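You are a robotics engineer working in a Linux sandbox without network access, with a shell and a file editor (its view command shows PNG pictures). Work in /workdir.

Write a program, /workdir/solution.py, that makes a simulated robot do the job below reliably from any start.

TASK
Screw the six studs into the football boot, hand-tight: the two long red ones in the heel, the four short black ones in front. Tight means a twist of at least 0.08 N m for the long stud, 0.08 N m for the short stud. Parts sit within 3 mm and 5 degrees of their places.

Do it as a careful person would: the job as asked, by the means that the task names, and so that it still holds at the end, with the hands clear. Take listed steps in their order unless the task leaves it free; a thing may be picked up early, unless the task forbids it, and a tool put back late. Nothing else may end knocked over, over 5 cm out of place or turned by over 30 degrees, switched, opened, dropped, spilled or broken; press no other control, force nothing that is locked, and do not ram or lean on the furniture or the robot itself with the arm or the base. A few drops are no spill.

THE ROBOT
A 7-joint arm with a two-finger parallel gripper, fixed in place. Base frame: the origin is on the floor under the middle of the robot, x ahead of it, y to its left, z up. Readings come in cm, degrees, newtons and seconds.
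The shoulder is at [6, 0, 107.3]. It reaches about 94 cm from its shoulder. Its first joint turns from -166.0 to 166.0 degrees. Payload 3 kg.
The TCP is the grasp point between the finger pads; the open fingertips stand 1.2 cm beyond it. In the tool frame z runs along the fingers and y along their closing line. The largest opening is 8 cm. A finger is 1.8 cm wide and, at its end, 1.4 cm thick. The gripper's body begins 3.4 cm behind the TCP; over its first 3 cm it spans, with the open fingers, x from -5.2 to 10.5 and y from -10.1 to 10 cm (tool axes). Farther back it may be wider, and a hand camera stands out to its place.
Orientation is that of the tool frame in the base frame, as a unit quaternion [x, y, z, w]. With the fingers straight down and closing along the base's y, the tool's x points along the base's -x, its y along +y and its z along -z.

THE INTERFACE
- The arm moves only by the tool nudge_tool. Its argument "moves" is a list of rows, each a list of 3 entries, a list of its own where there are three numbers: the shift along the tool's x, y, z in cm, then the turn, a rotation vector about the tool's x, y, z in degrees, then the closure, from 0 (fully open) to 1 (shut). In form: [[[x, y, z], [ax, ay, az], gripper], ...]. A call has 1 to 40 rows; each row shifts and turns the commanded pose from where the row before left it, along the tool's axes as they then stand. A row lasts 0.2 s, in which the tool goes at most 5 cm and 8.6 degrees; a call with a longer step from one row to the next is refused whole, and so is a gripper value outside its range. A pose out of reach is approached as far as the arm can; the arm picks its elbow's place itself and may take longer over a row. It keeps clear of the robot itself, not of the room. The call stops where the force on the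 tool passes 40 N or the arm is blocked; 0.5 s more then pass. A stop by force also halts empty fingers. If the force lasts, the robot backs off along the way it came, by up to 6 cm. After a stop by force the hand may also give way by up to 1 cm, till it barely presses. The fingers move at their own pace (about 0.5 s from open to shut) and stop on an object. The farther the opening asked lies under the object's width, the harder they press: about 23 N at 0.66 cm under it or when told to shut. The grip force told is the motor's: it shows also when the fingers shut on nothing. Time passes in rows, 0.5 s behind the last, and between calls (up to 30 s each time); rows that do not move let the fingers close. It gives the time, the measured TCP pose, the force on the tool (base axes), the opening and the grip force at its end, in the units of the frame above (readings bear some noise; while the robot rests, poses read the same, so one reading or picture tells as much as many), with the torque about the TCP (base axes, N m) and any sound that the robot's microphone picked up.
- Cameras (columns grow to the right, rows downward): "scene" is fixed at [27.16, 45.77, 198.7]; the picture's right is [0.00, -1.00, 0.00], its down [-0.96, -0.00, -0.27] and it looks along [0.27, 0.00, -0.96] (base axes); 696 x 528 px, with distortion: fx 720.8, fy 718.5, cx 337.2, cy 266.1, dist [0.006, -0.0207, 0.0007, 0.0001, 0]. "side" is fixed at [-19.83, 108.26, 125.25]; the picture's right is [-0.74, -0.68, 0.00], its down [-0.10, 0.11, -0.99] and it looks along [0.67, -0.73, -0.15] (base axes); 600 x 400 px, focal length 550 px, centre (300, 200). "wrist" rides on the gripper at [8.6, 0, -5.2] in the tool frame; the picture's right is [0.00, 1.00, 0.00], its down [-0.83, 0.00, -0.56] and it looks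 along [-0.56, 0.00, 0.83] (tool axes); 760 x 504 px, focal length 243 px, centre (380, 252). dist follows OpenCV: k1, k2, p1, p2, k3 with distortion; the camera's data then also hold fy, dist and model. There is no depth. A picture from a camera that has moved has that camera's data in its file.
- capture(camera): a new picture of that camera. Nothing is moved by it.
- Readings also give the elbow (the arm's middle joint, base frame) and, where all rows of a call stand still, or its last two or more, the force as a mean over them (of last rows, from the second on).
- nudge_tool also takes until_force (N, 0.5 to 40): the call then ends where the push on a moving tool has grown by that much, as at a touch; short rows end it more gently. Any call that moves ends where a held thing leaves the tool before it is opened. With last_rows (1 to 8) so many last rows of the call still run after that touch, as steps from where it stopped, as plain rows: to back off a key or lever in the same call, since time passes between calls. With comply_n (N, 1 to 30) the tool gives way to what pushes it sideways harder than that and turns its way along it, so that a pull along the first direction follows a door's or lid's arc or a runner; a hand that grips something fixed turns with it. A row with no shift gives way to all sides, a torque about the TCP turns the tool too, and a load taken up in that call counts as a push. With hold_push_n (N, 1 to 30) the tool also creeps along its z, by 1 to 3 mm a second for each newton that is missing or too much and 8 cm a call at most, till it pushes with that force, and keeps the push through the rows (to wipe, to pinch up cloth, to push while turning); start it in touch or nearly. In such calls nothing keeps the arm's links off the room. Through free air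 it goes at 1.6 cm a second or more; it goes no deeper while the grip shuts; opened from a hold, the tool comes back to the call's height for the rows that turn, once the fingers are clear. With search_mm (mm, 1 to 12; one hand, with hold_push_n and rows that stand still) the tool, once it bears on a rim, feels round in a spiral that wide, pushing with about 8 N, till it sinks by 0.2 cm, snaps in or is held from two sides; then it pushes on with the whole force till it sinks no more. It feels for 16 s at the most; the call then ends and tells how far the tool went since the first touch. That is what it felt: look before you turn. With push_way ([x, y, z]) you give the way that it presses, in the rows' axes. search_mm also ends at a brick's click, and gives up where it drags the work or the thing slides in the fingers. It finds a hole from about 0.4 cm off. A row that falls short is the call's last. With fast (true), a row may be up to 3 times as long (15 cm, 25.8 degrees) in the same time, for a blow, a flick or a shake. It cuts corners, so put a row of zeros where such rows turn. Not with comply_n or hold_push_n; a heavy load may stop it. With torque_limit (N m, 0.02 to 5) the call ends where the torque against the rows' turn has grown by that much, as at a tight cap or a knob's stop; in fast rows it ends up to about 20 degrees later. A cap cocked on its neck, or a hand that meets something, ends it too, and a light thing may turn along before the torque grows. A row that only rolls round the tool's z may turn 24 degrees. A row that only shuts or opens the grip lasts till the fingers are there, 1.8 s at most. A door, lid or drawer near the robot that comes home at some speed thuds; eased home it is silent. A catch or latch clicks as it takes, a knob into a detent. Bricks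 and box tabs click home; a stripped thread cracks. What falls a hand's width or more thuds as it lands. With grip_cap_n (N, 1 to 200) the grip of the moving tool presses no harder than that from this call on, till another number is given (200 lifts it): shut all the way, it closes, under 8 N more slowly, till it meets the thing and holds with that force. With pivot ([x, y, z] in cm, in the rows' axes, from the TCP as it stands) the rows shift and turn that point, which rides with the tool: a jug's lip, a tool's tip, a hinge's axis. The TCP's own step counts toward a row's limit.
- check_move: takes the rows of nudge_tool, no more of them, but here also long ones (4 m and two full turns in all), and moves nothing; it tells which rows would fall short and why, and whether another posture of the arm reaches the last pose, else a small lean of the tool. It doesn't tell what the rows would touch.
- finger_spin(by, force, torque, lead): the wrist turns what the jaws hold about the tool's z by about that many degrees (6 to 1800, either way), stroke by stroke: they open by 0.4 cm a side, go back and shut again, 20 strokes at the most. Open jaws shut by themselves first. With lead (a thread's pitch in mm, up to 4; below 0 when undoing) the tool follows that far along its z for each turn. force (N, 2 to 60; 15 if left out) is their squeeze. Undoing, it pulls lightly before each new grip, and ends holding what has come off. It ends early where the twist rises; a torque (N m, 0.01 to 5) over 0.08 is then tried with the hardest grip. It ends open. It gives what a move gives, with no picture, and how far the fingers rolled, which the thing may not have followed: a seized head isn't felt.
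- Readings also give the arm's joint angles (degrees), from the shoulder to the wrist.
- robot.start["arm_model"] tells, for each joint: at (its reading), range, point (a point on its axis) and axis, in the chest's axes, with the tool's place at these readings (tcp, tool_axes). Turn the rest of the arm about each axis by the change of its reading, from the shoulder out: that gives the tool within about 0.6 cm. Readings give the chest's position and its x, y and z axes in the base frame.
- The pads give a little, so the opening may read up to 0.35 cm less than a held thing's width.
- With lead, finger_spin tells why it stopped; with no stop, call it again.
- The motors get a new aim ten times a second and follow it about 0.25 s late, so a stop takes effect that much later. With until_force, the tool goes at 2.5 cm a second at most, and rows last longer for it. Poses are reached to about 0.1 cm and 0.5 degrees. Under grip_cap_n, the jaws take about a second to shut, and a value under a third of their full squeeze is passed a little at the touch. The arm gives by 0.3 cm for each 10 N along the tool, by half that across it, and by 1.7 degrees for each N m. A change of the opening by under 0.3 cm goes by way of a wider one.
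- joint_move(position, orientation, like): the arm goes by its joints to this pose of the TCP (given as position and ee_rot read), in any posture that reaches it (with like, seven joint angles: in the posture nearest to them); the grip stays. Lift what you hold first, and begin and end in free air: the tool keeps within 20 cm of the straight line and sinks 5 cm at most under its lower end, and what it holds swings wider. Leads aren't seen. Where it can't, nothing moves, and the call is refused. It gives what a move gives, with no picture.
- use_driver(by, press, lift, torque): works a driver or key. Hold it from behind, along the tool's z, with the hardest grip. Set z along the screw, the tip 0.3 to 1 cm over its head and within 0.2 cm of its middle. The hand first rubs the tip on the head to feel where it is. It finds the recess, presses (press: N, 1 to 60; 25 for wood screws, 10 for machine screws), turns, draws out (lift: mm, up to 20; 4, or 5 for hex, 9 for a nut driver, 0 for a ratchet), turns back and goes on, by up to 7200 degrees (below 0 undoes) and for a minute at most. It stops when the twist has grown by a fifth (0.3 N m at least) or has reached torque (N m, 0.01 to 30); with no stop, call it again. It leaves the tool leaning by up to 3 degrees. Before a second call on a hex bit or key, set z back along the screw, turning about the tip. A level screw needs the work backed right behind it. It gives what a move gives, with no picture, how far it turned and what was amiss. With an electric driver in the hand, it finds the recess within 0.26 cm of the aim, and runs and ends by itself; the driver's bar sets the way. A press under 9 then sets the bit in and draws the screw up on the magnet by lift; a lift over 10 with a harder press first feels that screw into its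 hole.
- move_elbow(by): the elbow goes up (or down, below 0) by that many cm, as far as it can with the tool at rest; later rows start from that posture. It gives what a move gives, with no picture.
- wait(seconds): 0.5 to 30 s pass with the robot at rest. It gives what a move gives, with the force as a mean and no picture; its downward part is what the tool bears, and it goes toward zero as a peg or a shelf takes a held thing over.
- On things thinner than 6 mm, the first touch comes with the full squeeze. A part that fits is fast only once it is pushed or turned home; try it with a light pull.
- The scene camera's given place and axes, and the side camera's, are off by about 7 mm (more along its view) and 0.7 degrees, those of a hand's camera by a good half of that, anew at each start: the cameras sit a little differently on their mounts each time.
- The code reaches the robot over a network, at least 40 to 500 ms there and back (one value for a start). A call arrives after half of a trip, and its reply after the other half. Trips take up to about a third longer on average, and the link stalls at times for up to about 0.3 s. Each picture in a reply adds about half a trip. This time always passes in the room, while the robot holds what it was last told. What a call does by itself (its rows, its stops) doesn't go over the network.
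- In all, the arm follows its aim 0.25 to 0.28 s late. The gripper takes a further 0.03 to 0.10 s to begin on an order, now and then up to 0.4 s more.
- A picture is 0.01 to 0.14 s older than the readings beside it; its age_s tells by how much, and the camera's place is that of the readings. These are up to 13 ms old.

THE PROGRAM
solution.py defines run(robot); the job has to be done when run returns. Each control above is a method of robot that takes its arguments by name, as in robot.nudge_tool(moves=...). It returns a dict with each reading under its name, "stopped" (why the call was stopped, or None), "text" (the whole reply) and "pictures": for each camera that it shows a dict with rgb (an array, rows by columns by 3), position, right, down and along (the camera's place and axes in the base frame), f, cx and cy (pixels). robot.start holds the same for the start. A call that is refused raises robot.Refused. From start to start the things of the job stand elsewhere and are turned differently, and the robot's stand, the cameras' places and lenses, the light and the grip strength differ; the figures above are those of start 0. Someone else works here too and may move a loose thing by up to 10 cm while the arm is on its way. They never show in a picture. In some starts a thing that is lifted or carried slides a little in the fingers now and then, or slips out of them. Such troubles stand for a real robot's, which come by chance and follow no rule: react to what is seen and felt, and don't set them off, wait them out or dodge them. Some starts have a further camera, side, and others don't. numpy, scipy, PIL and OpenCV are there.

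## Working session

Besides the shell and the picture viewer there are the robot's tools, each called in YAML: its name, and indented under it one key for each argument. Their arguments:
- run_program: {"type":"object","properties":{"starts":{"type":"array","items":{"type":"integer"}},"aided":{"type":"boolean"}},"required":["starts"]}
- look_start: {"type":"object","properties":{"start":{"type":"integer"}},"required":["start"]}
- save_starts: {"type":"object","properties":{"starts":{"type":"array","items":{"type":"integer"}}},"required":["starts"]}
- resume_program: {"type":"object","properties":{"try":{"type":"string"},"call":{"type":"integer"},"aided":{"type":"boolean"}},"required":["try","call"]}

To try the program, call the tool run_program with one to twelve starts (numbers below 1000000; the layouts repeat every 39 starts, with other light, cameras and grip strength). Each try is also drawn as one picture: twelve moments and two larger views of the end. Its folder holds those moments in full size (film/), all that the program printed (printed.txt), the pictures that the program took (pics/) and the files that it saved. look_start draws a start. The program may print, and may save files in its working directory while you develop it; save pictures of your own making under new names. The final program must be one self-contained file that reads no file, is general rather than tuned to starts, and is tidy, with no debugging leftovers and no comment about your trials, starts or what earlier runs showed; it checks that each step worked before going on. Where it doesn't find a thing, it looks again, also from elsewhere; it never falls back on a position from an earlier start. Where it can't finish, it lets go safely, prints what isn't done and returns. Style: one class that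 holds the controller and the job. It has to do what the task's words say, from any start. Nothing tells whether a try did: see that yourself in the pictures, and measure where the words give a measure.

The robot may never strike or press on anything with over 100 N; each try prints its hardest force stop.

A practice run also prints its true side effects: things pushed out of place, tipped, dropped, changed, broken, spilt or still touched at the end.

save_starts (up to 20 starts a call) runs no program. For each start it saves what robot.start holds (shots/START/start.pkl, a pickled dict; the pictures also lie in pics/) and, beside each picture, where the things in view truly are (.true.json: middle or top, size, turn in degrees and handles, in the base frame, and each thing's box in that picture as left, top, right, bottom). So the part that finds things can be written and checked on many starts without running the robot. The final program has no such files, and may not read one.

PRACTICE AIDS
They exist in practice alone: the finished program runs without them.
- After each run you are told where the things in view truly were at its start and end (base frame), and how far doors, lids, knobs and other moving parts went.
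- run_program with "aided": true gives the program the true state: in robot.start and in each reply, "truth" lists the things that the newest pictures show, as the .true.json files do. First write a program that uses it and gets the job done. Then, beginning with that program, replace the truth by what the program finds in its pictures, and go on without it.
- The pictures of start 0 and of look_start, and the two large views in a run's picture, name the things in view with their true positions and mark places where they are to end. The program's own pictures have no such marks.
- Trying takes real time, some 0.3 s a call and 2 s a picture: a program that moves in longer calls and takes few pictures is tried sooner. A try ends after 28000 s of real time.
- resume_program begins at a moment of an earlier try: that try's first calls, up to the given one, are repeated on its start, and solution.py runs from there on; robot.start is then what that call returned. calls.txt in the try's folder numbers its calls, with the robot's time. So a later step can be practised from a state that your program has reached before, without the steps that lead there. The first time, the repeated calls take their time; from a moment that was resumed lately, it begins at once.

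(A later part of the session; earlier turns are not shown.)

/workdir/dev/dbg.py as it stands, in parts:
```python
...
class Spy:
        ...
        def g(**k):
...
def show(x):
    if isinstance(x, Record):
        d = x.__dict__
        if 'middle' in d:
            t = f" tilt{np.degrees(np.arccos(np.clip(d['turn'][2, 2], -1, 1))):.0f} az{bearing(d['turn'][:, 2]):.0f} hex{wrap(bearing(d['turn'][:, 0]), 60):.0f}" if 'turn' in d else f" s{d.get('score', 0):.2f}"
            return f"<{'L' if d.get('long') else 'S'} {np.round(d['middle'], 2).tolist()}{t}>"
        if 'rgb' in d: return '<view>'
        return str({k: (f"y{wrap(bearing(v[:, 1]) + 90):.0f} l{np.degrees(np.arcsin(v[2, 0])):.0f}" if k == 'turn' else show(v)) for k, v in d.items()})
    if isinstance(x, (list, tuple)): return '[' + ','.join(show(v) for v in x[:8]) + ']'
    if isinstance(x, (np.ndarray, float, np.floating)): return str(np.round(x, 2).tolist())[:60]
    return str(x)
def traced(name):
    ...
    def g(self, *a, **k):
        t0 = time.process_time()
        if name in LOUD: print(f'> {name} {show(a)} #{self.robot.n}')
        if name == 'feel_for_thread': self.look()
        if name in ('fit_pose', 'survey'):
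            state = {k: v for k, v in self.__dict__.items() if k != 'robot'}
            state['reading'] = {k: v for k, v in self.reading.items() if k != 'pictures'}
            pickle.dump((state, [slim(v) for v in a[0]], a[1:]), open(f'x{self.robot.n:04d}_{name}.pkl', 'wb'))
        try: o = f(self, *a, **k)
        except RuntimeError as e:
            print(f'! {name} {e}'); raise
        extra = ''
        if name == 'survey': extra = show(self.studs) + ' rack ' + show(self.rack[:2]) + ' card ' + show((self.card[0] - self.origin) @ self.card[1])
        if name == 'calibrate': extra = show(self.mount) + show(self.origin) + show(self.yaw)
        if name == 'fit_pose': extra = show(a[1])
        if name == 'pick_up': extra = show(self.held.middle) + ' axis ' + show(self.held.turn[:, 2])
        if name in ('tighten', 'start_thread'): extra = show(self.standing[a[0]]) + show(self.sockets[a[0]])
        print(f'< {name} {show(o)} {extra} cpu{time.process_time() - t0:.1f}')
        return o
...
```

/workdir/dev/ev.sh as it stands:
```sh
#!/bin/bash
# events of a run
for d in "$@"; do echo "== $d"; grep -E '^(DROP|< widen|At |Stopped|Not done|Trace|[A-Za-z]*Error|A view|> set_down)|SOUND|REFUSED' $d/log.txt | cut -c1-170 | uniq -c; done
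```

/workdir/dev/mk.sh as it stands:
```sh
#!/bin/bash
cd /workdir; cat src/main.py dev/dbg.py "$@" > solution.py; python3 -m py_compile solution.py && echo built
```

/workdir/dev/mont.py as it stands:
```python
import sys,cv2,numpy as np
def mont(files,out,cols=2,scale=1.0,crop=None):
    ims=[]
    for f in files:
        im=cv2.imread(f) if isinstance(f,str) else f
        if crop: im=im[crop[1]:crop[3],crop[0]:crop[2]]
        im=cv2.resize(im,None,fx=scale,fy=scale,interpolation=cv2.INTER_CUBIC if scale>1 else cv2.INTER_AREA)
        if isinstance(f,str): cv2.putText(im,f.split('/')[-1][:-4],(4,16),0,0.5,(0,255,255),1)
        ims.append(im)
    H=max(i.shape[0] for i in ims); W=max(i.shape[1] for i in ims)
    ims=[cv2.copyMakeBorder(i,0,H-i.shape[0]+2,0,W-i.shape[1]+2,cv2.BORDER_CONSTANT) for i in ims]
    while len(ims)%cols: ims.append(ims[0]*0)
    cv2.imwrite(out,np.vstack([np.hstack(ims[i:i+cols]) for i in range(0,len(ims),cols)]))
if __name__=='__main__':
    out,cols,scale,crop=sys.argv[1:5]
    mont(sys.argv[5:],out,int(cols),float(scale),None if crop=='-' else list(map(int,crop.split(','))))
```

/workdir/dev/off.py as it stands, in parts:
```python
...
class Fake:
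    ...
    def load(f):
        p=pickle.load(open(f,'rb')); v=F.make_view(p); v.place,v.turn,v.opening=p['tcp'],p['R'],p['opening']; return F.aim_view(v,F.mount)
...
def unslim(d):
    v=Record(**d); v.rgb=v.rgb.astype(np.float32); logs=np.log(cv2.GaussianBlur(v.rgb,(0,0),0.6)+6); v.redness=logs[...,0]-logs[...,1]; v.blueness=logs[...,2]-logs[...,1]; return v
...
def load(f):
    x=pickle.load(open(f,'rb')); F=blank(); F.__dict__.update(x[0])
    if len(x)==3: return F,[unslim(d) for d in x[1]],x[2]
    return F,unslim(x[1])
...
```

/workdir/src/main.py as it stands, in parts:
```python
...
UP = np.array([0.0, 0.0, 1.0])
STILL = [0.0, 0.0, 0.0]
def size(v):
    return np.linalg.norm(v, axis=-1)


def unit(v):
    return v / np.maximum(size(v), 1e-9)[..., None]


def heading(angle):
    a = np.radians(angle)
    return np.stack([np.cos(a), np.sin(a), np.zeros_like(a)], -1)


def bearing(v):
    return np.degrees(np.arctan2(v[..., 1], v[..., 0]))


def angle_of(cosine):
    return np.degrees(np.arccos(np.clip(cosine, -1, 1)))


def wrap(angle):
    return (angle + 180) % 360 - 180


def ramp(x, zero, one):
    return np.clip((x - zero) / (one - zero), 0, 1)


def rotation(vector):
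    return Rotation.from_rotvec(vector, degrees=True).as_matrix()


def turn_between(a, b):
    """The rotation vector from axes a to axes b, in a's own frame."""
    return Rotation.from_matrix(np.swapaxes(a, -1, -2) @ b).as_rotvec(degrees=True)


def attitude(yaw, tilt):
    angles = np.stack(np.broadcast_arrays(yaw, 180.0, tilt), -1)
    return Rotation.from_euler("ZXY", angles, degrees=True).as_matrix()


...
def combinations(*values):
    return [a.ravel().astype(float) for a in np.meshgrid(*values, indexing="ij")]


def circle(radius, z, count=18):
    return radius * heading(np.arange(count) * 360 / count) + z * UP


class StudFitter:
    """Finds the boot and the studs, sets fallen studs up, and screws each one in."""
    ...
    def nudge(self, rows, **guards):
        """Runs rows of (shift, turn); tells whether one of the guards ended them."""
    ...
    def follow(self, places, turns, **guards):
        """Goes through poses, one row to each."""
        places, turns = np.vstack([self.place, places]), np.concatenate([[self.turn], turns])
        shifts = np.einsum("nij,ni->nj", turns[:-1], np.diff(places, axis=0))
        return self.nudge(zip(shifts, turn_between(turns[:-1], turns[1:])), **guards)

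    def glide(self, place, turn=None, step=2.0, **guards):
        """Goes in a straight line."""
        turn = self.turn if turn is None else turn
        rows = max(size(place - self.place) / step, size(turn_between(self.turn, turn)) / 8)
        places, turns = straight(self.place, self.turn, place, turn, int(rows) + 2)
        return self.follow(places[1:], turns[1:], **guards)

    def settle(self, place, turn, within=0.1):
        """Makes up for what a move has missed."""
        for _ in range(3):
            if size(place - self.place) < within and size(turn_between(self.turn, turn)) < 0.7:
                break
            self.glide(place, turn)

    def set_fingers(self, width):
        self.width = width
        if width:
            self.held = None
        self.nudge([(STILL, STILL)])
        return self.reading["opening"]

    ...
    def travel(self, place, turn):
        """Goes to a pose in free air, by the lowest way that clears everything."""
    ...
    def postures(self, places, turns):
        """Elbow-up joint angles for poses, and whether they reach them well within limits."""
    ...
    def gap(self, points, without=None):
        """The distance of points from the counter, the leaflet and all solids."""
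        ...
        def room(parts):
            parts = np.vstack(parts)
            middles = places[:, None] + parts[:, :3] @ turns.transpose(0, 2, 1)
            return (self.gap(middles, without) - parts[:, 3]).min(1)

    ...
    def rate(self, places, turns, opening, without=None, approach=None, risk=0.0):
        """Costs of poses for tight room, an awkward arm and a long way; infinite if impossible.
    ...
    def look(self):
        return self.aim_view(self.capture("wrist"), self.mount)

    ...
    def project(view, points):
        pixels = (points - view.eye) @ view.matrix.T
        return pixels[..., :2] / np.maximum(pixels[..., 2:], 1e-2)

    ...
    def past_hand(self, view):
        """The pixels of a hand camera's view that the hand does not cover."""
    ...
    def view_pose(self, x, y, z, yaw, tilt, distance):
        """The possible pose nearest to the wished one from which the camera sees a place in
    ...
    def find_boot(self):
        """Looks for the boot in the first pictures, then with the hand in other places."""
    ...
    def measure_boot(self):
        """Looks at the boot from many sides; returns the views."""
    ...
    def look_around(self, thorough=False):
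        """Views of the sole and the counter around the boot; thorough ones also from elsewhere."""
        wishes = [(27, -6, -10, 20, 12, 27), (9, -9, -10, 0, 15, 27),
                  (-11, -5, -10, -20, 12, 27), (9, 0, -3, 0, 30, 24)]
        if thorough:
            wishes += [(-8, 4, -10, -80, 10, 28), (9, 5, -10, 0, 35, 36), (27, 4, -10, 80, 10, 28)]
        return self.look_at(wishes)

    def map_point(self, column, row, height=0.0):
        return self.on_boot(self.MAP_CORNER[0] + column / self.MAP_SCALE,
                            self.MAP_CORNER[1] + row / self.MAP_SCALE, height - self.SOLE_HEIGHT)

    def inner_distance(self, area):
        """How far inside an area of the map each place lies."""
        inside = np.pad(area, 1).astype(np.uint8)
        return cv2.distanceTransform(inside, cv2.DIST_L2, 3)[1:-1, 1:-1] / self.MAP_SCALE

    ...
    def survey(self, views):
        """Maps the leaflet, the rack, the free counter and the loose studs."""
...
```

```bash
cd /workdir; cat > tmp/p2.py <<'EOF'
    # ------------------------------------------------------------------ the pose of a stud

    def stud_points(self, long):
        """Rings of points on the shank, the flange, the hexagon and the cap."""
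        top = self.BODY_TOP[long]
        return np.vstack([circle(0.28, -self.SHANK), circle(0.28, 0),
                          circle(self.FLANGE_RADIUS, 0), circle(self.FLANGE_RADIUS, self.FLANGE),
                          circle(0.915, self.FLANGE, 6), circle(0.915, top, 6), circle(0.53, top),
                          circle(0.53, top + 0.27), circle(0.35, top + self.CAP)])

    def stud_middle(self, long):
        return UP * (self.BODY_TOP[long] + 0.15) / 2

    @staticmethod
    def fill_in(image, known, sigma):
        """The image as its known pixels around each place suggest it."""
        known = known.astype(np.float32) + 1e-5
        return (cv2.GaussianBlur(image * known[..., None], (0, 0), sigma)
                / cv2.GaussianBlur(known, (0, 0), sigma)[..., None])

    def close_up(self, view, middle):
        """The view as a camera turned toward middle would have it, at a fixed scale."""
        along, centre = unit(middle - view.eye), (self.CROP - 1) / 2
        right = unit(np.cross(view.axes[1], along))
        focal = self.CROP_SCALE * size(middle - view.eye)
        matrix = (np.array([[focal, 0, centre], [0, focal, centre], [0, 0, 1]])
                  @ np.array([right, np.cross(along, right), along]))
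        zoom = focal / view.lens[0, 0]
        layers = np.dstack([view.rgb, view.redness, view.blueness, self.past_hand(view)])
        if zoom < 0.8:
            layers = cv2.GaussianBlur(layers, (0, 0), 0.4 / zoom)
        layers = cv2.warpPerspective(layers, matrix @ np.linalg.inv(view.matrix), (self.CROP,) * 2)
        radius = np.hypot(*(np.mgrid[:self.CROP, :self.CROP] - centre)) / self.CROP_SCALE
        crop = Record(eye=view.eye, matrix=matrix, radius=radius, blur=max(0.7, 0.75 * zoom),
                      clear=(layers[..., 5:] > 0.9).astype(np.float32))
        self.sort_colours(crop, layers[..., :3], layers[..., 3], layers[..., 4])
        return crop

    def sort_colours(self, crop, rgb, redness, blueness):
        """Gives a close-up its levelled picture and its kinds of colour (not wood, red, metal),
        and leaves pale background out of it."""
        rim = (crop.clear[..., 0] > 0) & (crop.radius > 1.65)
        if rim.sum() < 50:
            raise RuntimeError("the stud is out of sight")
        light = rgb.mean(2) + 1
        usual = np.percentile(light[rim], 60)
        red = ramp(redness, 0.5, 0.85)
        tint = min(np.percentile(blueness[rim], 35), -0.25)
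        stud = np.maximum(red, ramp(blueness / tint, 0.85, 0.3))
        pale = (stud > 0.5) & (red < 0.5) & (light > usual)
        patches = cv2.connectedComponents(pale.astype(np.uint8))[1]
        background = pale & np.isin(patches, patches[crop.radius > 1.9])
        crop.clear[cv2.dilate(background.astype(np.uint8), np.ones((4, 4))) > 0] = 0
        rgb = rgb * np.minimum(1, 1.05 * usual / light)[..., None] / (0.6 * usual)
        core = (stud > 0.8) & (crop.radius < 1.2) & (crop.clear[..., 0] > 0)
        crop.body = np.percentile(rgb.mean(2)[core], 35) if core.any() else 0.6
        metal = stud * (1 - red) * ramp(rgb.mean(2) - crop.body, 0.15, 0.85)
        crop.rgb = rgb.astype(np.float32)
        crop.kinds = np.dstack([stud, red, metal]).astype(np.float32)
        crop.clutter = self.fill_in(crop.kinds, rim * crop.clear[..., 0], 4)

    def draw_stud(self, crop, stud, middle, turn):
        """A picture of labels: 0 nothing, 1 shank, 2 cap, 3 and 4 flange, 5 the hexagon's top,
        6 to 11 its sides."""
        seat = middle - turn @ self.stud_middle(stud.long)
        eye, top = (crop.eye - seat) @ turn, self.BODY_TOP[stud.long]
        pixels = self.project(crop, stud.points @ turn.T + seat)
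        pixels = np.rint(((pixels + 0.5) * self.SUBPIXELS - 0.5) * 16).astype(np.int32)
        shank, under, over, foot, head, cap = np.split(pixels, [36, 54, 72, 78, 84])
        sides = np.flatnonzero(heading(np.arange(30.0, 360, 60)) @ eye > 0.8).tolist()
        hexagon = [(np.r_[foot[[k, (k + 1) % 6]], head[[k, (k + 1) % 6]]], 6 + k) for k in sides]
        parts = [[(shank, 1)], [(np.r_[under, over], 3), (over if eye[2] > 0.1 else under, 4)],
                 hexagon + [(head, 5)] * bool(eye[2] > top), [(cap, 2)]]
        nearest = np.searchsorted([0, self.FLANGE, top], eye[2])
        labels = np.zeros((self.CROP * self.SUBPIXELS,) * 2, np.uint8)
        for i in sorted(range(4), key=lambda i: -abs(i - nearest)):
            for outline, label in parts[i]:
                cv2.fillConvexPoly(labels, cv2.convexHull(outline), label, 8, 4)
        return labels

    def paint(self, crop, labels, palette):
        """The labels in a palette's colours, as sharp as the close-up."""
        image = cv2.resize(np.take(palette, labels, 0), (self.CROP,) * 2,
                           interpolation=cv2.INTER_AREA)
        return cv2.GaussianBlur(image, (0, 0), crop.blur)

    def fit_colours(self, crop, stud, labels):
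        """The colours of the drawn faces, and the background, that explain the close-up best.
        On a black stud only the shank and the cap may be bright."""
        cover = self.paint(crop, labels, np.eye(12, dtype=np.float32))
        bare = cv2.erode((cover[..., 0] > 0.97) * crop.clear[..., 0], np.ones((2, 2)))
        behind = self.fill_in(crop.rgb, bare, 2)
        faces = (cover[..., 1:] * crop.clear).reshape(-1, 11)
        rest = ((crop.rgb - cover[..., :1] * behind) * crop.clear).reshape(-1, 3)
        body = faces[:, 2:].sum(1) ** 2
        plain = body @ rest / (body.sum() + 1e-3)
        palette = np.zeros((12, 4), np.float32)
        palette[0, 3] = 1
        palette[1:, :3] = plain + np.linalg.solve(faces.T @ faces + 0.5 * np.eye(11),
                                                  faces.T @ (rest - faces.sum(1)[:, None] * plain))
        if not stud.long:
            light = palette[1:, :3].mean(1) - crop.body
            allowed = light.clip([0.15, 0.5] + [-0.5] * 9, [2, 2] + [0.25] * 9)
            palette[1:, :3] += (allowed - light)[:, None]
        return palette, behind

    def differences(self, crops, stud, middle, turn, colours=None):
        """Differences between the close-ups and the drawn stud: in kinds of colour alone, or,
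        with colours (one entry for each close-up; None fits them anew), in the pictures too."""
        kinds = np.zeros((12, 4), np.float32)
        kinds[0, 3], kinds[1:, 0], kinds[3:, 1] = 1, 1, stud.long
        kinds[1:3, 2] = (0.4, 0.7) if stud.long else (0.65, 0.9)
        parts = []
        for i, crop in enumerate(crops):
            labels = self.draw_stud(crop, stud, middle, turn)
            drawn = self.paint(crop, labels, kinds)
            miss = (drawn[..., :3] + drawn[..., 3:] * crop.clutter - crop.kinds) * crop.clear
            parts.append(0.35 * miss)
            if colours:
                palette, behind = colours[i] or self.fit_colours(crop, stud, labels)
                drawn = self.paint(crop, labels, palette)
                miss = (drawn[..., :3] + drawn[..., 3:] * behind - crop.rgb) * crop.clear
                parts.append(miss / np.sqrt(1 + 4 * miss ** 2))
        return np.ravel(parts)

    def mismatch(self, crops, stud, middle, turn, exact=True):
        colours = [None] * len(crops) if exact else None
        return np.sum(self.differences(crops, stud, middle, turn, colours) ** 2)

    def refine(self, crops, stud, middle, turn, steps, exact=True, rounds=3):
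        """Improves a pose by multiples of steps (rows of shift and rotation vector).
        Returns the mismatch and the pose."""
        def pose(x):
            return middle + x @ steps[:, :3], rotation(x @ steps[:, 3:]) @ turn

        def misses(x):
            return self.differences(crops, stud, *pose(x), colours)

        x, colours = np.zeros(len(steps)), None
        for _ in range(rounds):
            if exact:
                colours = [self.fit_colours(crop, stud, self.draw_stud(crop, stud, *pose(x)))
                           for crop in crops]
            now = misses(x).astype(float)
            cost = now @ now
            slopes = np.array([misses(x + d) - misses(x - d) for d in np.eye(len(x))], float) / 2
            normal = slopes @ slopes.T
            normal += (0.01 * np.trace(normal) / len(x) + 1e-6) * np.eye(len(x))
            step, start = -np.linalg.solve(normal, slopes @ now), x
            for factor in (0.5, 1, 2, 4):
                trial = np.sum(misses(start + factor * step) ** 2, dtype=float)
                if trial < cost:
                    x, cost = start + factor * step, trial
            if abs(x - start).max() < 0.15:
                break
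        return cost, *pose(x)

    def polish(self, crops, stud, middle, turn, upright):
        """Finds how the hexagon is turned, and refines the pose on the pictures' own colours."""
        steps = np.diag([0.04] * 3 + [3.0] * 3)[[0, 1, 2, 5] if upright else slice(6)]
        for _ in range(2):
            spins = [turn @ rotation(angle * UP) for angle in np.arange(-30, 30, 7.5)]
            turn = min(spins, key=lambda spin: self.mismatch(crops, stud, middle, spin))
            cost, middle, turn = self.refine(crops, stud, middle, turn, steps)
        return cost, middle, turn

    def likeness(self, crop, stud):
        """How well the stud's colour fills its drawn outline and stands out from the rest."""
        inside = self.paint(crop, self.draw_stud(crop, stud, stud.middle, stud.turn),
                            (np.arange(12) > 2).astype(np.float32)) * crop.clear[..., 0]
        colour = crop.kinds[..., 1] if stud.long else crop.kinds[..., 0] - crop.kinds[..., 1]
        around = (crop.radius > 1.5) * (crop.radius < 1.9) * crop.clear[..., 0]
        return ((colour * inside).sum() / (inside.sum() + 5)
                - 0.7 * (colour * around).sum() / (around.sum() + 5))

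    def triangulate(self, views, stud):
        """Where the rays through the stud's patch of colour meet."""
        middle = stud.middle
        for _ in range(3):
            normal, target = 0.02 * np.eye(3), 0.02 * middle
            for crop in [self.close_up(view, middle) for view in views]:
                patch = np.maximum(crop.kinds - crop.clutter, 0)[..., int(stud.long)]
                patch = patch * crop.clear[..., 0] * (crop.radius < 1.7) + 1e-6
                m = cv2.moments(patch.astype(np.float32))
                ray = unit(np.linalg.solve(crop.matrix, [m["m10"], m["m01"], m["m00"]]))
                across = np.eye(3) - np.outer(ray, ray)
                normal, target = normal + across, target + across @ crop.eye
            middle = np.linalg.solve(normal, target)
        if size(middle - stud.middle) > 3:
            raise RuntimeError("the stud is not where it was")
        return middle

    def fit_pose(self, views, stud):
        """Sets the stud's pose from views of it, trying all ways in which it may rest."""
        stud.points, middle = self.stud_points(stud.long), self.triangulate(views, stud)
        crops = [self.close_up(view, middle) for view in views]
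        rests = (36, 10), (68, 12), (100, 18), (126, 12), (152, 8), (180, 1)
        turns = [Rotation.from_euler("ZY", (azimuth, tilt), degrees=True).as_matrix()
                 for tilt, count in rests for azimuth in np.arange(count) * 360 / count]
        seeds = []
        for turn in sorted(turns, key=lambda t: self.mismatch(crops, stud, middle, t, False)):
            if len(seeds) < 4 and all(turn[:, 2] @ seed[:, 2] < 0.7 for seed in seeds):
                seeds.append(turn)
        shifts = 0.06 * np.eye(6)[:3]
        rough = [self.refine(crops, stud, middle, np.eye(3), shifts, exact=False, rounds=4)]
        for turn in seeds:
            steps = np.vstack([shifts, np.c_[np.zeros((2, 3)), 5 * turn.T[:2]]])
            rough.append(self.refine(crops, stud, middle, turn, steps, exact=False, rounds=4))
        cost, middle, turn = self.polish(crops, stud, *rough[0][1:], upright=True)
        fits, least = [(0.88 * cost, middle, turn)], min(fit[0] for fit in rough)
        fits += [self.polish(crops, stud, middle, turn, upright=False)
                 for cost, middle, turn in rough[1:] if cost < 1.5 * least and turn[2, 2] < 0.98]
        _, stud.middle, stud.turn = min(fits, key=lambda fit: fit[0])
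        if min(self.likeness(crop, stud) for crop in crops) < 0.3:
            raise RuntimeError("the stud is not where it was")

    def has_moved(self, crop, stud):
        """Whether a close-up shows the stud gone, or plainly elsewhere."""
        if crop.clear[crop.radius < 1].mean() < 0.5:
            return False
        sight = unit(stud.middle - crop.eye)
        right = unit(np.cross(sight, UP))
        steps = 0.06 * np.array([np.r_[right, STILL], np.r_[np.cross(sight, right), STILL]])
        cost, middle, _ = self.refine([crop], stud, stud.middle, stud.turn, steps, rounds=6)
        better = cost < 0.55 * self.mismatch([crop], stud, stud.middle, stud.turn)
        return self.likeness(crop, stud) < 0.25 or (better and size(middle - stud.middle) > 0.3)

    def inspect(self, stud):
        """Looks at a stud closely from two sides and finds its pose; returns the views."""
        yaw, tilt, distance = combinations(np.arange(0, 360, 15), np.arange(-24, 25, 12),
                                           (6.5, 9, 12, 15))
        turns = attitude(yaw, tilt)
        places = stud.middle - turns[:, :, 2] * distance[:, None]
        sights = unit(places + turns @ self.CAMERA - stud.middle)
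        lines = stud.middle + sights[:, None] * np.array([1.5, 3, 5, 7, 9, 11, 13])[:, None]
        free = self.gap(lines, stud).min(1)
        wish = distance / 4 + 3 * ramp(free, 1.3, 0.5) + abs(angle_of(sights[:, 2]) - 38) / 20
        wish[free < 0.3] = np.inf
        views = []
        for _ in range(2):
            cost = wish + self.rate(places, turns, self.width)
            best = cost.argmin()
            if np.isinf(cost[best]):
                raise RuntimeError("the stud cannot be seen from close by")
            self.travel(places[best], turns[best])
            views.append(self.look())
            wish = wish + 8 * ramp(angle_of(sights @ sights[best]), 55, 0)
        self.fit_pose(views, stud)
        return views

    # ------------------------------------------------------------------ picking up

    def grip_place(self, seat, axis, turn, lean, start):
        """The TCP for pads that begin at start along the axis of a stud, held at that lean."""
        reach = abs(heading(lean)[..., :2]) @ self.PAD_HALF[::-1]
        return seat + axis * np.asarray(start + reach)[..., None] - self.PAD_MIDDLE * turn[..., 2]

    def attempts_at(self, stud):
        return [attempt for attempt in self.attempts if size(attempt.middle - stud.middle) < 1]

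    def possible_grips(self, stud, socket):
        """Grips with their costs. Best is one on the hexagon from which the stud can go straight
        in (direct), next one from which it can be propped up, last one askew to its axis."""
        axis = stud.turn[:, 2]
        seat = stud.middle - stud.turn @ self.stud_middle(stud.long)
        flats = stud.turn[:, :2] @ heading(np.arange(0.0, 180, 60))[:, :2].T
        square = bearing(flats[:, 0]) + 30 if axis[2] > 0.97 else bearing(axis)
        along_boot = self.yaw + np.add(*combinations((0, 90, 180, 270), (-5, 0, 5)))
        yaw, tilt, on_hexagon, lift, aside = combinations(
            np.r_[square + np.arange(0, 360, 15), along_boot], np.r_[-37:-26:3.5, -22.5:46:7.5],
            (1, 0), np.arange(0, 1.3, 0.15), (0, -0.4, 0.4))
        turns = attitude(yaw, tilt)
        local, closing = axis @ turns, turns[:, :, 1]
        skew = 90 - angle_of(abs(local[:, 1]))
        lean = np.degrees(np.arctan2(local[:, 0], -local[:, 2]))
        along, askew = unit(axis - local[:, 1:2] * closing), skew > 20

        start = np.where(on_hexagon, self.PAD_OVER_SEAT, -0.2)
        places = self.grip_place(seat, along, turns, lean, start)
        places[askew] = stud.middle - self.PAD_MIDDLE * turns[askew, :, 2]
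        places += closing * np.sum((stud.middle - places) * closing, 1, keepdims=True)
        places += lift[:, None] * UP + aside[:, None] * heading(yaw)

        touch = seat + along * np.where(on_hexagon, self.BODY_TOP[stud.long] - 0.15, 0.09)[:, None]
        touch[askew] = stud.middle
        on_pad = np.einsum("ni,nij->nj", touch - places, turns)[:, ::2] - (0, self.PAD_MIDDLE)
        bite = (self.PAD_HALF - abs(on_pad)).min(1)

        leans = np.arange(-50, 51, 10)
        can_enter = np.interp(lean, leans, [self.sweep(socket, t) is not None for t in leans])
        direct = ((on_hexagon > 0) & (skew < 12) & (abs(lean) < 52) & (aside == 0)
                  & (can_enter > 0.99))
        can_prop = ~askew & (lean < self.PROPPED_TILT + 47) & (lean > -self.PROPPED_TILT - 35)
        cost = np.select([direct, can_prop],
                         [abs(lean) / 25 + angle_of(abs(closing @ flats).max(1)) / 15,
                          6 + 2 * on_hexagon],
                         12 + 2 * on_hexagon + np.maximum(abs(lean) - 125, 0) / 10)
        cost += np.minimum(skew, 110 - skew) / 8 + 3 * ramp(bite, 0.4, 0.05)
        cost += abs(tilt) / 60 + lift + 4 * abs(aside)
        for attempt in self.attempts_at(stud):
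            cost[size(turn_between(attempt.turn, turns)) < 20] += 3
        cost[(bite < 0.08) | (askew & (on_hexagon > 0))] = np.inf
        return Record(places=places, turns=turns, cost=cost, direct=direct, askew=askew)

    def plan_grip(self, stud, socket):
        """The best grip that has room; where room is short, the fingers open less."""
        grips, best = self.possible_grips(stud, socket), Record(cost=np.inf)
        order = grips.cost.argsort()[:np.isfinite(grips.cost).sum()]
        for batch, (play, risk, extra), askew in itertools.product(
                np.split(order, np.arange(150, len(order), 150)),
                ((1.2, 0, 0), (0.65, 0, 1.2), (0.65, 0.35, 6)), (False, True)):
            some, opening = batch[grips.askew[batch] == askew], play + (2.5 if askew else 1.9)
            if not len(some) or grips.cost[some[0]] + extra > best.cost:
                continue
            places, turns = grips.places[some], grips.turns[some]
            cost = grips.cost[some] + extra + self.rate(places, turns, opening, stud,
                                                        -self.APPROACH * turns[:, :, 2], risk)
            i = cost.argmin()
            if cost[i] < best.cost:
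                best = Record(cost=cost[i], place=places[i], turn=turns[i], opening=opening,
                              direct=grips.direct[some[i]], askew=askew)
        return best

    def widen_trench(self, stud):
        """If the stud lies between the boot and the rack, draws the rack a little away from it."""
        top, yaw, length, width, _ = self.rack
        along, across = heading(yaw), heading(yaw + 90)
        x, y = (stud.middle - top) @ along, (stud.middle - top) @ across
        if self.rack_shifts > 1 or abs(x) > length + 2 or not 0 < y - width < 2.2:
            return False
        offset, tilt, dip = combinations((-11, -8, -5.5, -3.5, 3.5, 5.5, 8, 11),
                                         (-30, -33.5, -37), (0.5, 0.8))
        turns = attitude(yaw - 90, tilt)
        tips = (top + (x + offset)[:, None] * along - dip[:, None] * UP
                + (width + 0.25 - dip * np.tan(np.radians(tilt)))[:, None] * across)
        places, back = tips - turns @ (0.9, 0, 1.2), -self.APPROACH * turns[:, :, 2]
        cost = self.rate(places, turns, 0, approach=back, risk=0.35) + abs(offset) / 5 - 3 * dip
        cost[abs(x + offset) > length] = np.inf
        best = cost.argmin()
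        if np.isinf(cost[best]):
            return False
        self.set_fingers(0)
        self.travel(places[best] + back[best], turns[best])
        self.settle(places[best] + back[best], turns[best], within=0.15)
        self.glide(places[best], turns[best], step=0.3, until_force=3)
        self.rack_shifts += 1
        self.glide(self.place - 2.0 * across, step=0.2, until_force=12)
        self.glide(self.place + 0.5 * across + 0.5 * UP)
        return True

    def look_again(self, stud, views):
        """Checks and refines the stud's pose with one more view; returns how far it shifts."""
        before = stud.middle
        crops = [self.close_up(view, before) for view in views + [self.look()]]
        moved = self.has_moved(crops[-1], stud)
        upright = stud.turn[2, 2] > 0.9999
        _, stud.middle, stud.turn = self.polish(crops, stud, before, stud.turn, upright)
        if moved or size(stud.middle - before) > 0.4:
            raise RuntimeError("the stud is not where it was")
        off_propped = self.PROPPED_TILT - angle_of(stud.turn[2, 2])
        if abs(off_propped) < 8:
            stud.turn = rotation(off_propped * unit(np.cross(UP, stud.turn[:, 2]))) @ stud.turn
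        return stud.middle - before

    def grasp(self, stud, grip):
        """Shuts the fingers on the stud, which they centre and lay flat between them."""
        opening = self.set_fingers(0)
        self.studs = [other for other in self.studs if other is not stud]
        if not 1.3 < opening < 2.9:
            raise RuntimeError("the fingers did not get the stud")
        stud.middle = (stud.middle - self.place) @ self.turn * (1, 0, 1)
        stud.turn = self.turn.T @ stud.turn
        if not grip.askew:
            axis = unit(stud.turn[:, 2] * (1, 0, 1))
            stud.turn = np.column_stack([(0, 1, 0), np.cross(axis, (0, 1, 0)), axis])
        self.held, self.lifts = stud, self.lifts + 1
        return opening

    def pick_up(self, stud, views, socket):
        """Takes an inspected stud; tells whether it is held so that it can go into the socket."""
        grip = self.plan_grip(stud, socket)
        if (grip.cost > 30 or len(self.attempts_at(stud)) > 2) and self.widen_trench(stud):
            raise RuntimeError("the rack had to be shifted to make room")
        if np.isinf(grip.cost):
            raise RuntimeError("there is no room to take the stud")
        self.attempts[-1] = Record(middle=stud.middle, turn=grip.turn)
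        back = -self.APPROACH * grip.turn[:, 2]
        self.set_fingers(grip.opening)
        self.travel(grip.place + back, grip.turn)
        place = grip.place + self.look_again(stud, views) * (1, 1, 0.5)
        self.settle(place + back, grip.turn, within=0.15)
        if not self.glide(place, grip.turn, step=0.4, until_force=5):
            self.settle(place, grip.turn, within=0.12)
        elif size(self.place - place) > 0.25:
            raise RuntimeError("something is in the fingers' way")
        opening = self.grasp(stud, grip)
        if self.glide(self.place + 2.5 * UP, step=0.5, until_force=15):
            raise RuntimeError("the stud does not come free")
        self.attempts.pop()
        return grip.direct and opening < self.ON_FLANGE

    # ------------------------------------------------------------------ setting down

    def free_spots(self):
        """Places on the counter with room around them, and a cost for each one that is crowded,
        near an edge or far off."""
        rows, columns = 5 * np.array(np.nonzero(self.free_counter[::5, ::5] > 2.5))
        spots = self.map_point(columns, rows)
        cost = (2 * ramp(self.gap(spots + 9 * UP), 9, 3)
                + 2 * ramp(self.free_counter[rows, columns], 7, 2.5)
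                + 4 * ramp(self.inner_distance(self.worktop)[rows, columns], 8, 2.5)
                + 6 * ramp(size((spots - self.shoulder)[:, :2]), 68, 84)
                + size(spots - self.place) / 60)
        chosen, clear = [], self.gap(spots + 3 * UP) > 2.9
        while clear.any() and len(chosen) < 14:
            chosen.append(np.where(clear, cost, np.inf).argmin())
            clear &= size(spots - spots[chosen[-1]]) > 3.5
        if not chosen:
            raise RuntimeError("there is no free counter")
        return spots[chosen], cost[chosen]

    def plan_set_down(self):
        """The pose that puts the held stud on the counter: propped up if the hand can tilt
        enough for that, else lying, and pointing where the next grip has room."""
        stud, (spots, spot_cost), tilts = self.held, self.free_spots(), np.arange(-30, 46, 3.0)
        slants = angle_of((attitude(0, tilts) @ stud.turn[:, 2])[:, 2])
        tilt_cost = (np.minimum(abs(slants - self.PROPPED_TILT) / 2, 6 + abs(slants - 97) / 8)
                     + abs(tilts) / 40)
        spot, yaw, choice = (values.astype(int) for values in combinations(
            np.arange(len(spots)), np.arange(0, 360, 20), tilt_cost.argsort()[[0, 1, 2, 4, 7]]))
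        turns = attitude(yaw, tilts[choice])
        points = stud.middle + (stud.points - self.stud_middle(stud.long)) @ stud.turn.T
        places = spots[spot] - (turns @ stud.middle) * (1, 1, 0)
        places[:, 2] -= (points @ turns[:, 2].T).min(0)
        cost = (spot_cost[spot] + tilt_cost[choice]
                + self.rate(places + 0.45 * UP, turns, 3.0, approach=2 * UP))
        if np.isinf(cost.min()):
            raise RuntimeError("there is no room to set the stud down")
        good = np.flatnonzero(cost < cost.min() + 10)
        pointing, next_cost = bearing(turns[good] @ stud.turn[:, 2]), np.full(len(good), 10.0)
        for grips in (attitude(pointing, -22), attitude(pointing + 180, 30)):
            next_cost = np.minimum(next_cost, self.rate(spots[spot[good]] + 2.3 * UP, grips, 3.0,
                                                        approach=-self.APPROACH * grips[:, :, 2]))
        best = good[(cost[good] + next_cost).argmin()]
        return places[best], turns[best]

    def set_down(self):
        stud, (place, turn) = self.held, self.plan_set_down()
        self.travel(place + 2 * UP, turn)
        self.glide(place + 1.0 * UP, turn, step=0.3, until_force=3)
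        self.glide(place - 0.5 * UP, turn, step=0.08, until_force=2.5)
        stud.middle = self.place + self.turn @ stud.middle
        self.set_fingers(self.reading["opening"] + 1.2)
        self.studs.insert(0, stud)
        self.glide(self.place - self.APPROACH * turn[:, 2], step=0.8)

    # ------------------------------------------------------------------ screwing in

    def socket_pose(self, socket, yaw, lean, height):
        """The pose that holds a stud whose seat is that high over the socket."""
        seat, turn = self.sockets[socket] + height * UP, attitude(yaw, lean)
        return self.grip_place(seat, UP, turn, lean, self.PAD_OVER_SEAT), turn

    def sweep(self, socket, lean):
        """The longest clockwise stroke possible over a socket at that lean: first yaw and span."""
        yaws = np.arange(360.0, 0, -10)
        places, turns = self.socket_pose(socket, yaws, lean, 0.1)
        held, self.held = self.held, None
        free = np.isfinite(self.rate(places, turns, self.STROKE_OPENING, approach=2 * UP))
        self.held = held
        joints = self.postures(places, turns)[0]
        onward = free & np.roll(free, -1) & (abs(np.roll(joints, -1, 0) - joints).max(1) < 25)
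        spans = [np.r_[np.roll(onward, -i), False].argmin() for i in range(len(yaws))]
        first = int(np.argmax(spans))
        return (yaws[first], 10 * spans[first]) if spans[first] > 1 else None

    def caught(self):
        """Whether the thread's mouth holds the shank from two sides."""
        start, side, stops = self.place + 0.03 * UP, self.turn[:, 1], []
        for way in (1, -1):
            if not self.glide(start + 0.4 * way * side, step=0.05, until_force=3.5):
                self.glide(start)
                return False
            stops.append(self.place)
        return size(stops[0] - stops[1]) < 0.3

    def feel_for_thread(self):
        """Slides the shank in a widening spiral until the thread's mouth holds it."""
        if self.caught():
            return True
        part = np.sqrt(np.arange(1, 71) / 70)
        spiral = self.place + heading(1080 * part) * 0.7 * part[:, None]
        for arc in np.split(spiral, [20, 45]):
            self.glide(arc[0], step=0.1, until_force=3)
            if self.follow(arc, [self.turn] * len(arc), until_force=3) and self.caught():
                return True
        return False

    def start_thread(self, socket):
        """Sets the held stud's shank into the socket and gives it a first turn."""
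        stud = self.held
        shank_end = stud.middle - stud.turn @ (self.stud_middle(stud.long) + self.SHANK * UP)
        for error in (0, 6, -6):
            lean = np.degrees(np.arctan2(stud.turn[0, 2], -stud.turn[2, 2])) + error
            stroke = self.sweep(socket, lean)
            if stroke is None:
                continue
            turn = attitude(stroke[0], lean)
            place = self.sockets[socket] - turn @ shank_end
            self.travel(place + 1.5 * UP, turn)
            self.settle(place + 1.0 * UP, turn)
            touched = self.glide(place - 0.7 * UP, turn, step=0.1, until_force=3)
            if touched and self.feel_for_thread():
                self.glide(self.place - 0.5 * UP, step=0.06, until_force=3)
                self.sockets[socket, :2] = (self.place + self.turn @ shank_end)[:2]
                self.standing[socket] = Record(height=self.SHANK + 0.05, flat=None)
                self.stroke(socket, min(stroke[1], 180))
                return
            self.glide(self.place + 1.5 * UP, step=0.5)
        raise RuntimeError("the thread was not found")

    def turn_about(self, socket, angle, push=0.0, step=23.5, **guards):
        """Turns the hand clockwise about the socket; tells whether a guard ended that."""
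        hole, upright = self.sockets[socket], self.turn[2, 2] < -0.9995
        count = int(abs(angle) / (step if upright else min(step, 8.3))) + 1
        if upright:
            shift = ((hole - self.place) * (1, 1, 0) - push * UP) @ self.turn
            return self.nudge([(shift, STILL)] + [(STILL, angle / count * UP)] * count, **guards)
        spins = rotation(-angle * np.arange(1, count + 1)[:, None] / count * UP)
        places = hole + spins @ (self.place - hole) - push * UP
        return self.follow(places, spins @ self.turn, **guards)

    def centre_socket(self, socket):
        """Shut fingers show where the stud stands along their closing line."""
        line = unit(self.turn[:, 1] * (1, 1, 0))
        self.sockets[socket] += 0.8 * line * (line @ (self.place - self.sockets[socket]))

    def stroke(self, socket, angle):
        """Turns the gripped stud and lets go of it; tells whether it was tight. A rise of
        the twist counts only if a slow turn after it meets the full torque too."""
        stud, start = self.standing[socket], bearing(self.turn[:, 1])
        self.centre_socket(socket)
        for way, push, step in ((angle, 0.08, 23.5), (16, 0, 1.0)):
            missing = max(self.TIGHT_TORQUE - self.reading["moment"][2], 0.05)
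            tight = self.turn_about(socket, way, push, step, torque_limit=missing)
            if not tight:
                break
            self.nudge([(STILL, STILL)] * 3)
        self.centre_socket(socket)
        end, on_corners = bearing(self.turn[:, 1]), self.reading["opening"] > 1.72
        stud.height -= (angle / 2 + wrap(start - end - angle / 2)) / 360 * self.PITCH
        stud.flat = end + 90 + 30 * on_corners
        self.set_fingers(self.STROKE_OPENING)
        return tight

    def best_stroke(self, socket):
        """The lean, first yaw and span of the strokes that suit a socket best."""
        strokes = [(lean, *stroke) for lean in (0, -10, 10, -17, 17, -24, 24, -31, 31)
                   if (stroke := self.sweep(socket, lean)) and stroke[1] >= 70]
        if not strokes:
            raise RuntimeError("there is no room to turn the stud")
        return max(strokes, key=lambda stroke: stroke[2] - 1.5 * abs(stroke[0]))

    def tighten(self, socket):
        """Turns the standing stud in, stroke by stroke, until the wrist feels it tight.
        Each stroke begins as much later as brings the pads onto flats of the hexagon."""
        stud, (lean, first, span) = self.standing[socket], self.best_stroke(socket)
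        for _ in range(60):
            late = (first - stud.flat + 3) % 60 - 3
            place, turn = self.socket_pose(socket, first - late, lean, max(stud.height, 0))
            tilt, yaw = 90 - angle_of(self.turn[2, 0]), bearing(self.turn[:, 1]) + 90
            if abs(tilt - lean) < 2 and size(self.place - self.sockets[socket]) < 2.7:
                self.turn_about(socket, late - ((first - yaw + 30) % 360 - 30))
            else:
                self.glide(self.place + 2 * UP, step=0.8)
                self.travel(place + 2 * UP, turn)
                self.settle(place + 2 * UP, turn)
                if self.glide(place, turn, step=0.4, until_force=5):
                    raise RuntimeError("something is in the fingers' way")
            self.settle(place, turn)
            opening = self.set_fingers(0)
            if opening < 1.3 or not -0.3 < stud.height < 1:
                raise RuntimeError("the stud does not go in")
            if opening > self.ON_FLANGE:
                stud.height = max(stud.height, 0) + 0.15
                self.set_fingers(self.STROKE_OPENING)
            elif self.stroke(socket, span - late):
                return
        raise RuntimeError("the stud does not get tight")

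    def height_seen(self, socket):
        """How far the seat of the stud under the hand is seen to stand over the sole."""
        long = socket in self.HEEL
        stud = Record(long=long, points=self.stud_points(long))
        middle = self.sockets[socket] + self.stud_middle(long)
        crop = self.close_up(self.look(), middle)
        steps = np.array([np.r_[0.04 * UP, STILL], np.r_[STILL, 3 * UP]])
        fits = [self.refine([crop], stud, middle + height * UP, rotation(spin * UP), steps)
                for height, spin in itertools.product((0, 0.25, 0.5), (0, 20, 40))]
        _, stud.middle, stud.turn = min(fits, key=lambda fit: fit[0])
        return stud.middle[2] - middle[2] if self.likeness(crop, stud) > 0.3 else np.inf

    # ------------------------------------------------------------------ the job

    def adopt(self, stud):
        """Takes note of an inspected stud that already stands in a socket of its kind."""
        offsets = stud.middle - self.stud_middle(stud.long) - self.sockets
        socket = int(size(offsets).argmin())
        if (stud.long != (socket in self.HEEL) or stud.turn[2, 2] < 0.98
                or np.any(abs(offsets[socket]) > (0.35, 0.35, 0.9))):
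            return False
        flat = bearing(stud.turn[:, 0]) + 90
        self.standing[socket] = Record(height=offsets[socket, 2], flat=flat)
        self.studs = [other for other in self.studs if other is not stud]
        return True

    def fetch(self, socket):
        """Starts a stud in the socket, or brings one into a better pose for that."""
        studs = [stud for stud in self.studs if stud.long == (socket in self.HEEL)]
        if not studs:
            raise RuntimeError("no stud of that kind is in sight")
        on_sole = [stud.middle[2] > self.origin[2] for stud in studs]
        failures = [len(self.attempts_at(stud)) for stud in studs]
        stud = studs[np.argmin(np.array(failures) - 2 * np.array(on_sole))]
        self.attempts.append(Record(middle=stud.middle, turn=np.eye(3)))
        self.set_fingers(6.0)
        views = self.inspect(stud)
        if self.adopt(stud):
            self.set_fingers(self.STROKE_OPENING)
        elif self.pick_up(stud, views, socket):
            self.start_thread(socket)
        else:
            self.set_down()

    def finish(self, socket):
        """Tightens the socket's stud, and checks that it is down on the sole."""
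        self.tighten(socket)
        self.glide(self.place + 2.5 * UP, step=0.8)
        if min(self.standing[socket].height, self.height_seen(socket)) > 0.15:
            raise RuntimeError("the stud binds before it is down on the sole")
        self.done.add(socket)
        print(f"The {self.SOCKET_NAMES[socket]} stud is in and tight.")

    def let_go(self):
        """Frees the hand without dropping anything, and draws it back. A stud that does not
        follow a light pull has caught its thread and stays where it is."""
        if self.held and not self.glide(self.place + 2 * UP, step=0.3, until_force=8):
            try:
                self.set_down()
                return
            except RuntimeError:
                if self.held:
                    below = self.place + (self.counter - self.place[2]) * UP
                    self.glide(below, step=0.3, until_force=3)
        if not self.width and self.reading["opening"] > 0.9:
            self.set_fingers(self.reading["opening"] + 1.1)
        self.glide(self.place - 2.5 * self.turn[:, 2], step=0.8)
        self.set_fingers(self.STROKE_OPENING)

    def recover(self, thorough):
        """Finds out anew where the studs are that are not yet tight."""
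        self.let_go()
        views = self.look_around(thorough)
        self.standing = {k: self.standing[k] for k in self.done}
        self.survey(views)
        self.troubled = False

    def fit(self, socket):
        """Works on a socket until its stud is tight or there have been too many setbacks."""
        setbacks = 0
        for _ in range(14):
            if socket in self.done or setbacks > 3:
                return
            try:
                if self.troubled:
                    self.recover(thorough=setbacks > 1)
                if socket in self.standing:
                    self.finish(socket)
                else:
                    self.fetch(socket)
            except self.troubles as trouble:
                print(f"At the {self.SOCKET_NAMES[socket]} socket:", trouble)
                self.troubled, setbacks = True, setbacks + 1

    def fit_all(self):
        """Goes over the open sockets again as long as studs can be picked up for them."""
        for _ in range(4):
            lifts = self.lifts
            for socket in range(6):
                self.fit(socket)
            if self.lifts == lifts:
                return

    def withdraw(self):
        """Leaves the hand empty and clear of the boot."""
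        for _ in range(3):
            try:
                if self.troubled:
                    self.let_go()
                self.travel(*self.view_pose(9, -3, 0, 0, 0, 26))
                return
            except self.troubles as trouble:
                print("Drawing back:", trouble)
                self.troubled = True

    def run(self):
        try:
            self.find_boot()
            self.survey(self.measure_boot() + self.look_around())
        except self.troubles as trouble:
            print("The job cannot be begun:", trouble)
        else:
            self.fit_all()
            self.withdraw()
        missing = [name for k, name in enumerate(self.SOCKET_NAMES) if k not in self.done]
        if missing:
            print("Not done: the stud of these sockets is not in and tight:", ", ".join(missing))
        else:
            print("All six studs are in and tight.")


def run(robot):
    StudFitter(robot).run()
EOF
cat tmp/p1.py tmp/p2.py > src/main.py; awk 'length>100{print FILENAME": "FNR": "length}' src/main.py; wc -l src/main.py
cat > dev/reg.py <<'E'
# regression: old against new code on saved states
import sys; sys.path.insert(0,'/workdir/dev')
from off import *
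import main, main_020 as oldm, copy
start=pickle.load(open('/workdir/shots/0/start.pkl','rb'))
def both(f):
    out=[]
    for M in (oldm,main):
        x=pickle.load(open(f,'rb')); F=M.StudFitter(Fake(start)); F.__dict__.update(x[0])
        if M is main:
            F.leaflet=F.card; F.shoulder=F.arm.points[0]; F.attempts=[Record(middle=a,turn=b) for a,b in F.failed_grips]
        out.append((F,[unslim(d) for d in x[1]],x[2]))
    return out
for s in (20,23,27,10,32):
    for f in sorted(glob.glob(f'/workdir/runs/020_start{s}/x*_survey.pkl'))[:2]:
        r=[]
        for F,V,_ in both(f):
            F.survey(V); r.append(np.r_[np.ravel([t.middle for t in F.studs]),F.rack[0],(F.card if F.__module__!='main' else F.leaflet)[0]])
        print('survey',s,len(r[0])==len(r[1]) and abs(r[0]-r[1]).max().round(3),end=' | ')
    for f in sorted(glob.glob(f'/workdir/runs/020_start{s}/x*_fit_pose.pkl'))[::2]:
        r=[]
        for F,V,(st,) in both(f):
            F.studs=[t for t in F.studs if np.linalg.norm(t.middle-st.middle)>0.01]+[st]
            try:
                F.fit_pose(V,st); t=time.time(); g=F.plan_grip(st,0 if st.long else 5); t=time.time()-t
                v=np.r_[st.middle,st.turn[:,2],min(g.cost,99)]
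                if np.isfinite(g.cost) and not g.direct:
                    F.held=Record(long=st.long,points=st.points,middle=(st.middle-g.place)@g.turn,turn=g.turn.T@st.turn); v=np.r_[v,F.plan_set_down()[0]]
                r.append(v)
            except RuntimeError as e: r.append(np.zeros(1))
        print('fit',len(r[0])==len(r[1]) and abs(r[0]-r[1]).max().round(3),round(t,1),end=' | ')
    print()
E
python3 dev/reg.py
```

```text
1453 src/main.py
survey 20 0.0 | survey 20 0.0 | fit 0.0 1.9 | fit 0.0 0.6 | fit 0.0 0.9 | fit 0.0 1.2 | 
survey 23 0.0 | survey 23 0.0 | fit 0.0 1.6 | fit 0.0 2.2 | fit 0.0 1.6 | fit 0.0 1.0 | fit 0.0 2.6 | fit 0.0 4.5 | 
survey 27 0.0 | survey 27 0.0 | fit 0.0 4.5 | fit 0.0 1.0 | fit 0.0 1.9 | fit 0.0 1.7 | 
survey 10 0.0 | survey 10 0.0 | fit 0.0 0.6 | fit 0.0 0.6 | fit 0.0 0.6 | fit 0.0 0.6 | fit 0.0 0.7 | fit 0.0 1.3 | fit 0.0 1.2 | fit 0.0 1.4 | 
survey 32 0.0 | survey 32 0.0 | fit 0.0 1.4 | fit 0.0 0.6 | fit 0.0 0.7 | fit 0.0 0.7 | fit 0.0 0.6 | 
```

```bash
cd /workdir; sed -i "s/self.card/self.leaflet/g; s/wrap(bearing(d\['turn'\]\[:, 0\]), 60)/(bearing(d['turn'][:, 0]) + 30) % 60 - 30/; s/if k != 'robot'}/if k not in ('robot', 'troubles')}/" dev/dbg.py; sed -i 's/|Stopped|/|The job|Drawing|/' dev/ev.sh; dev/mk.sh
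```

```text
built
```

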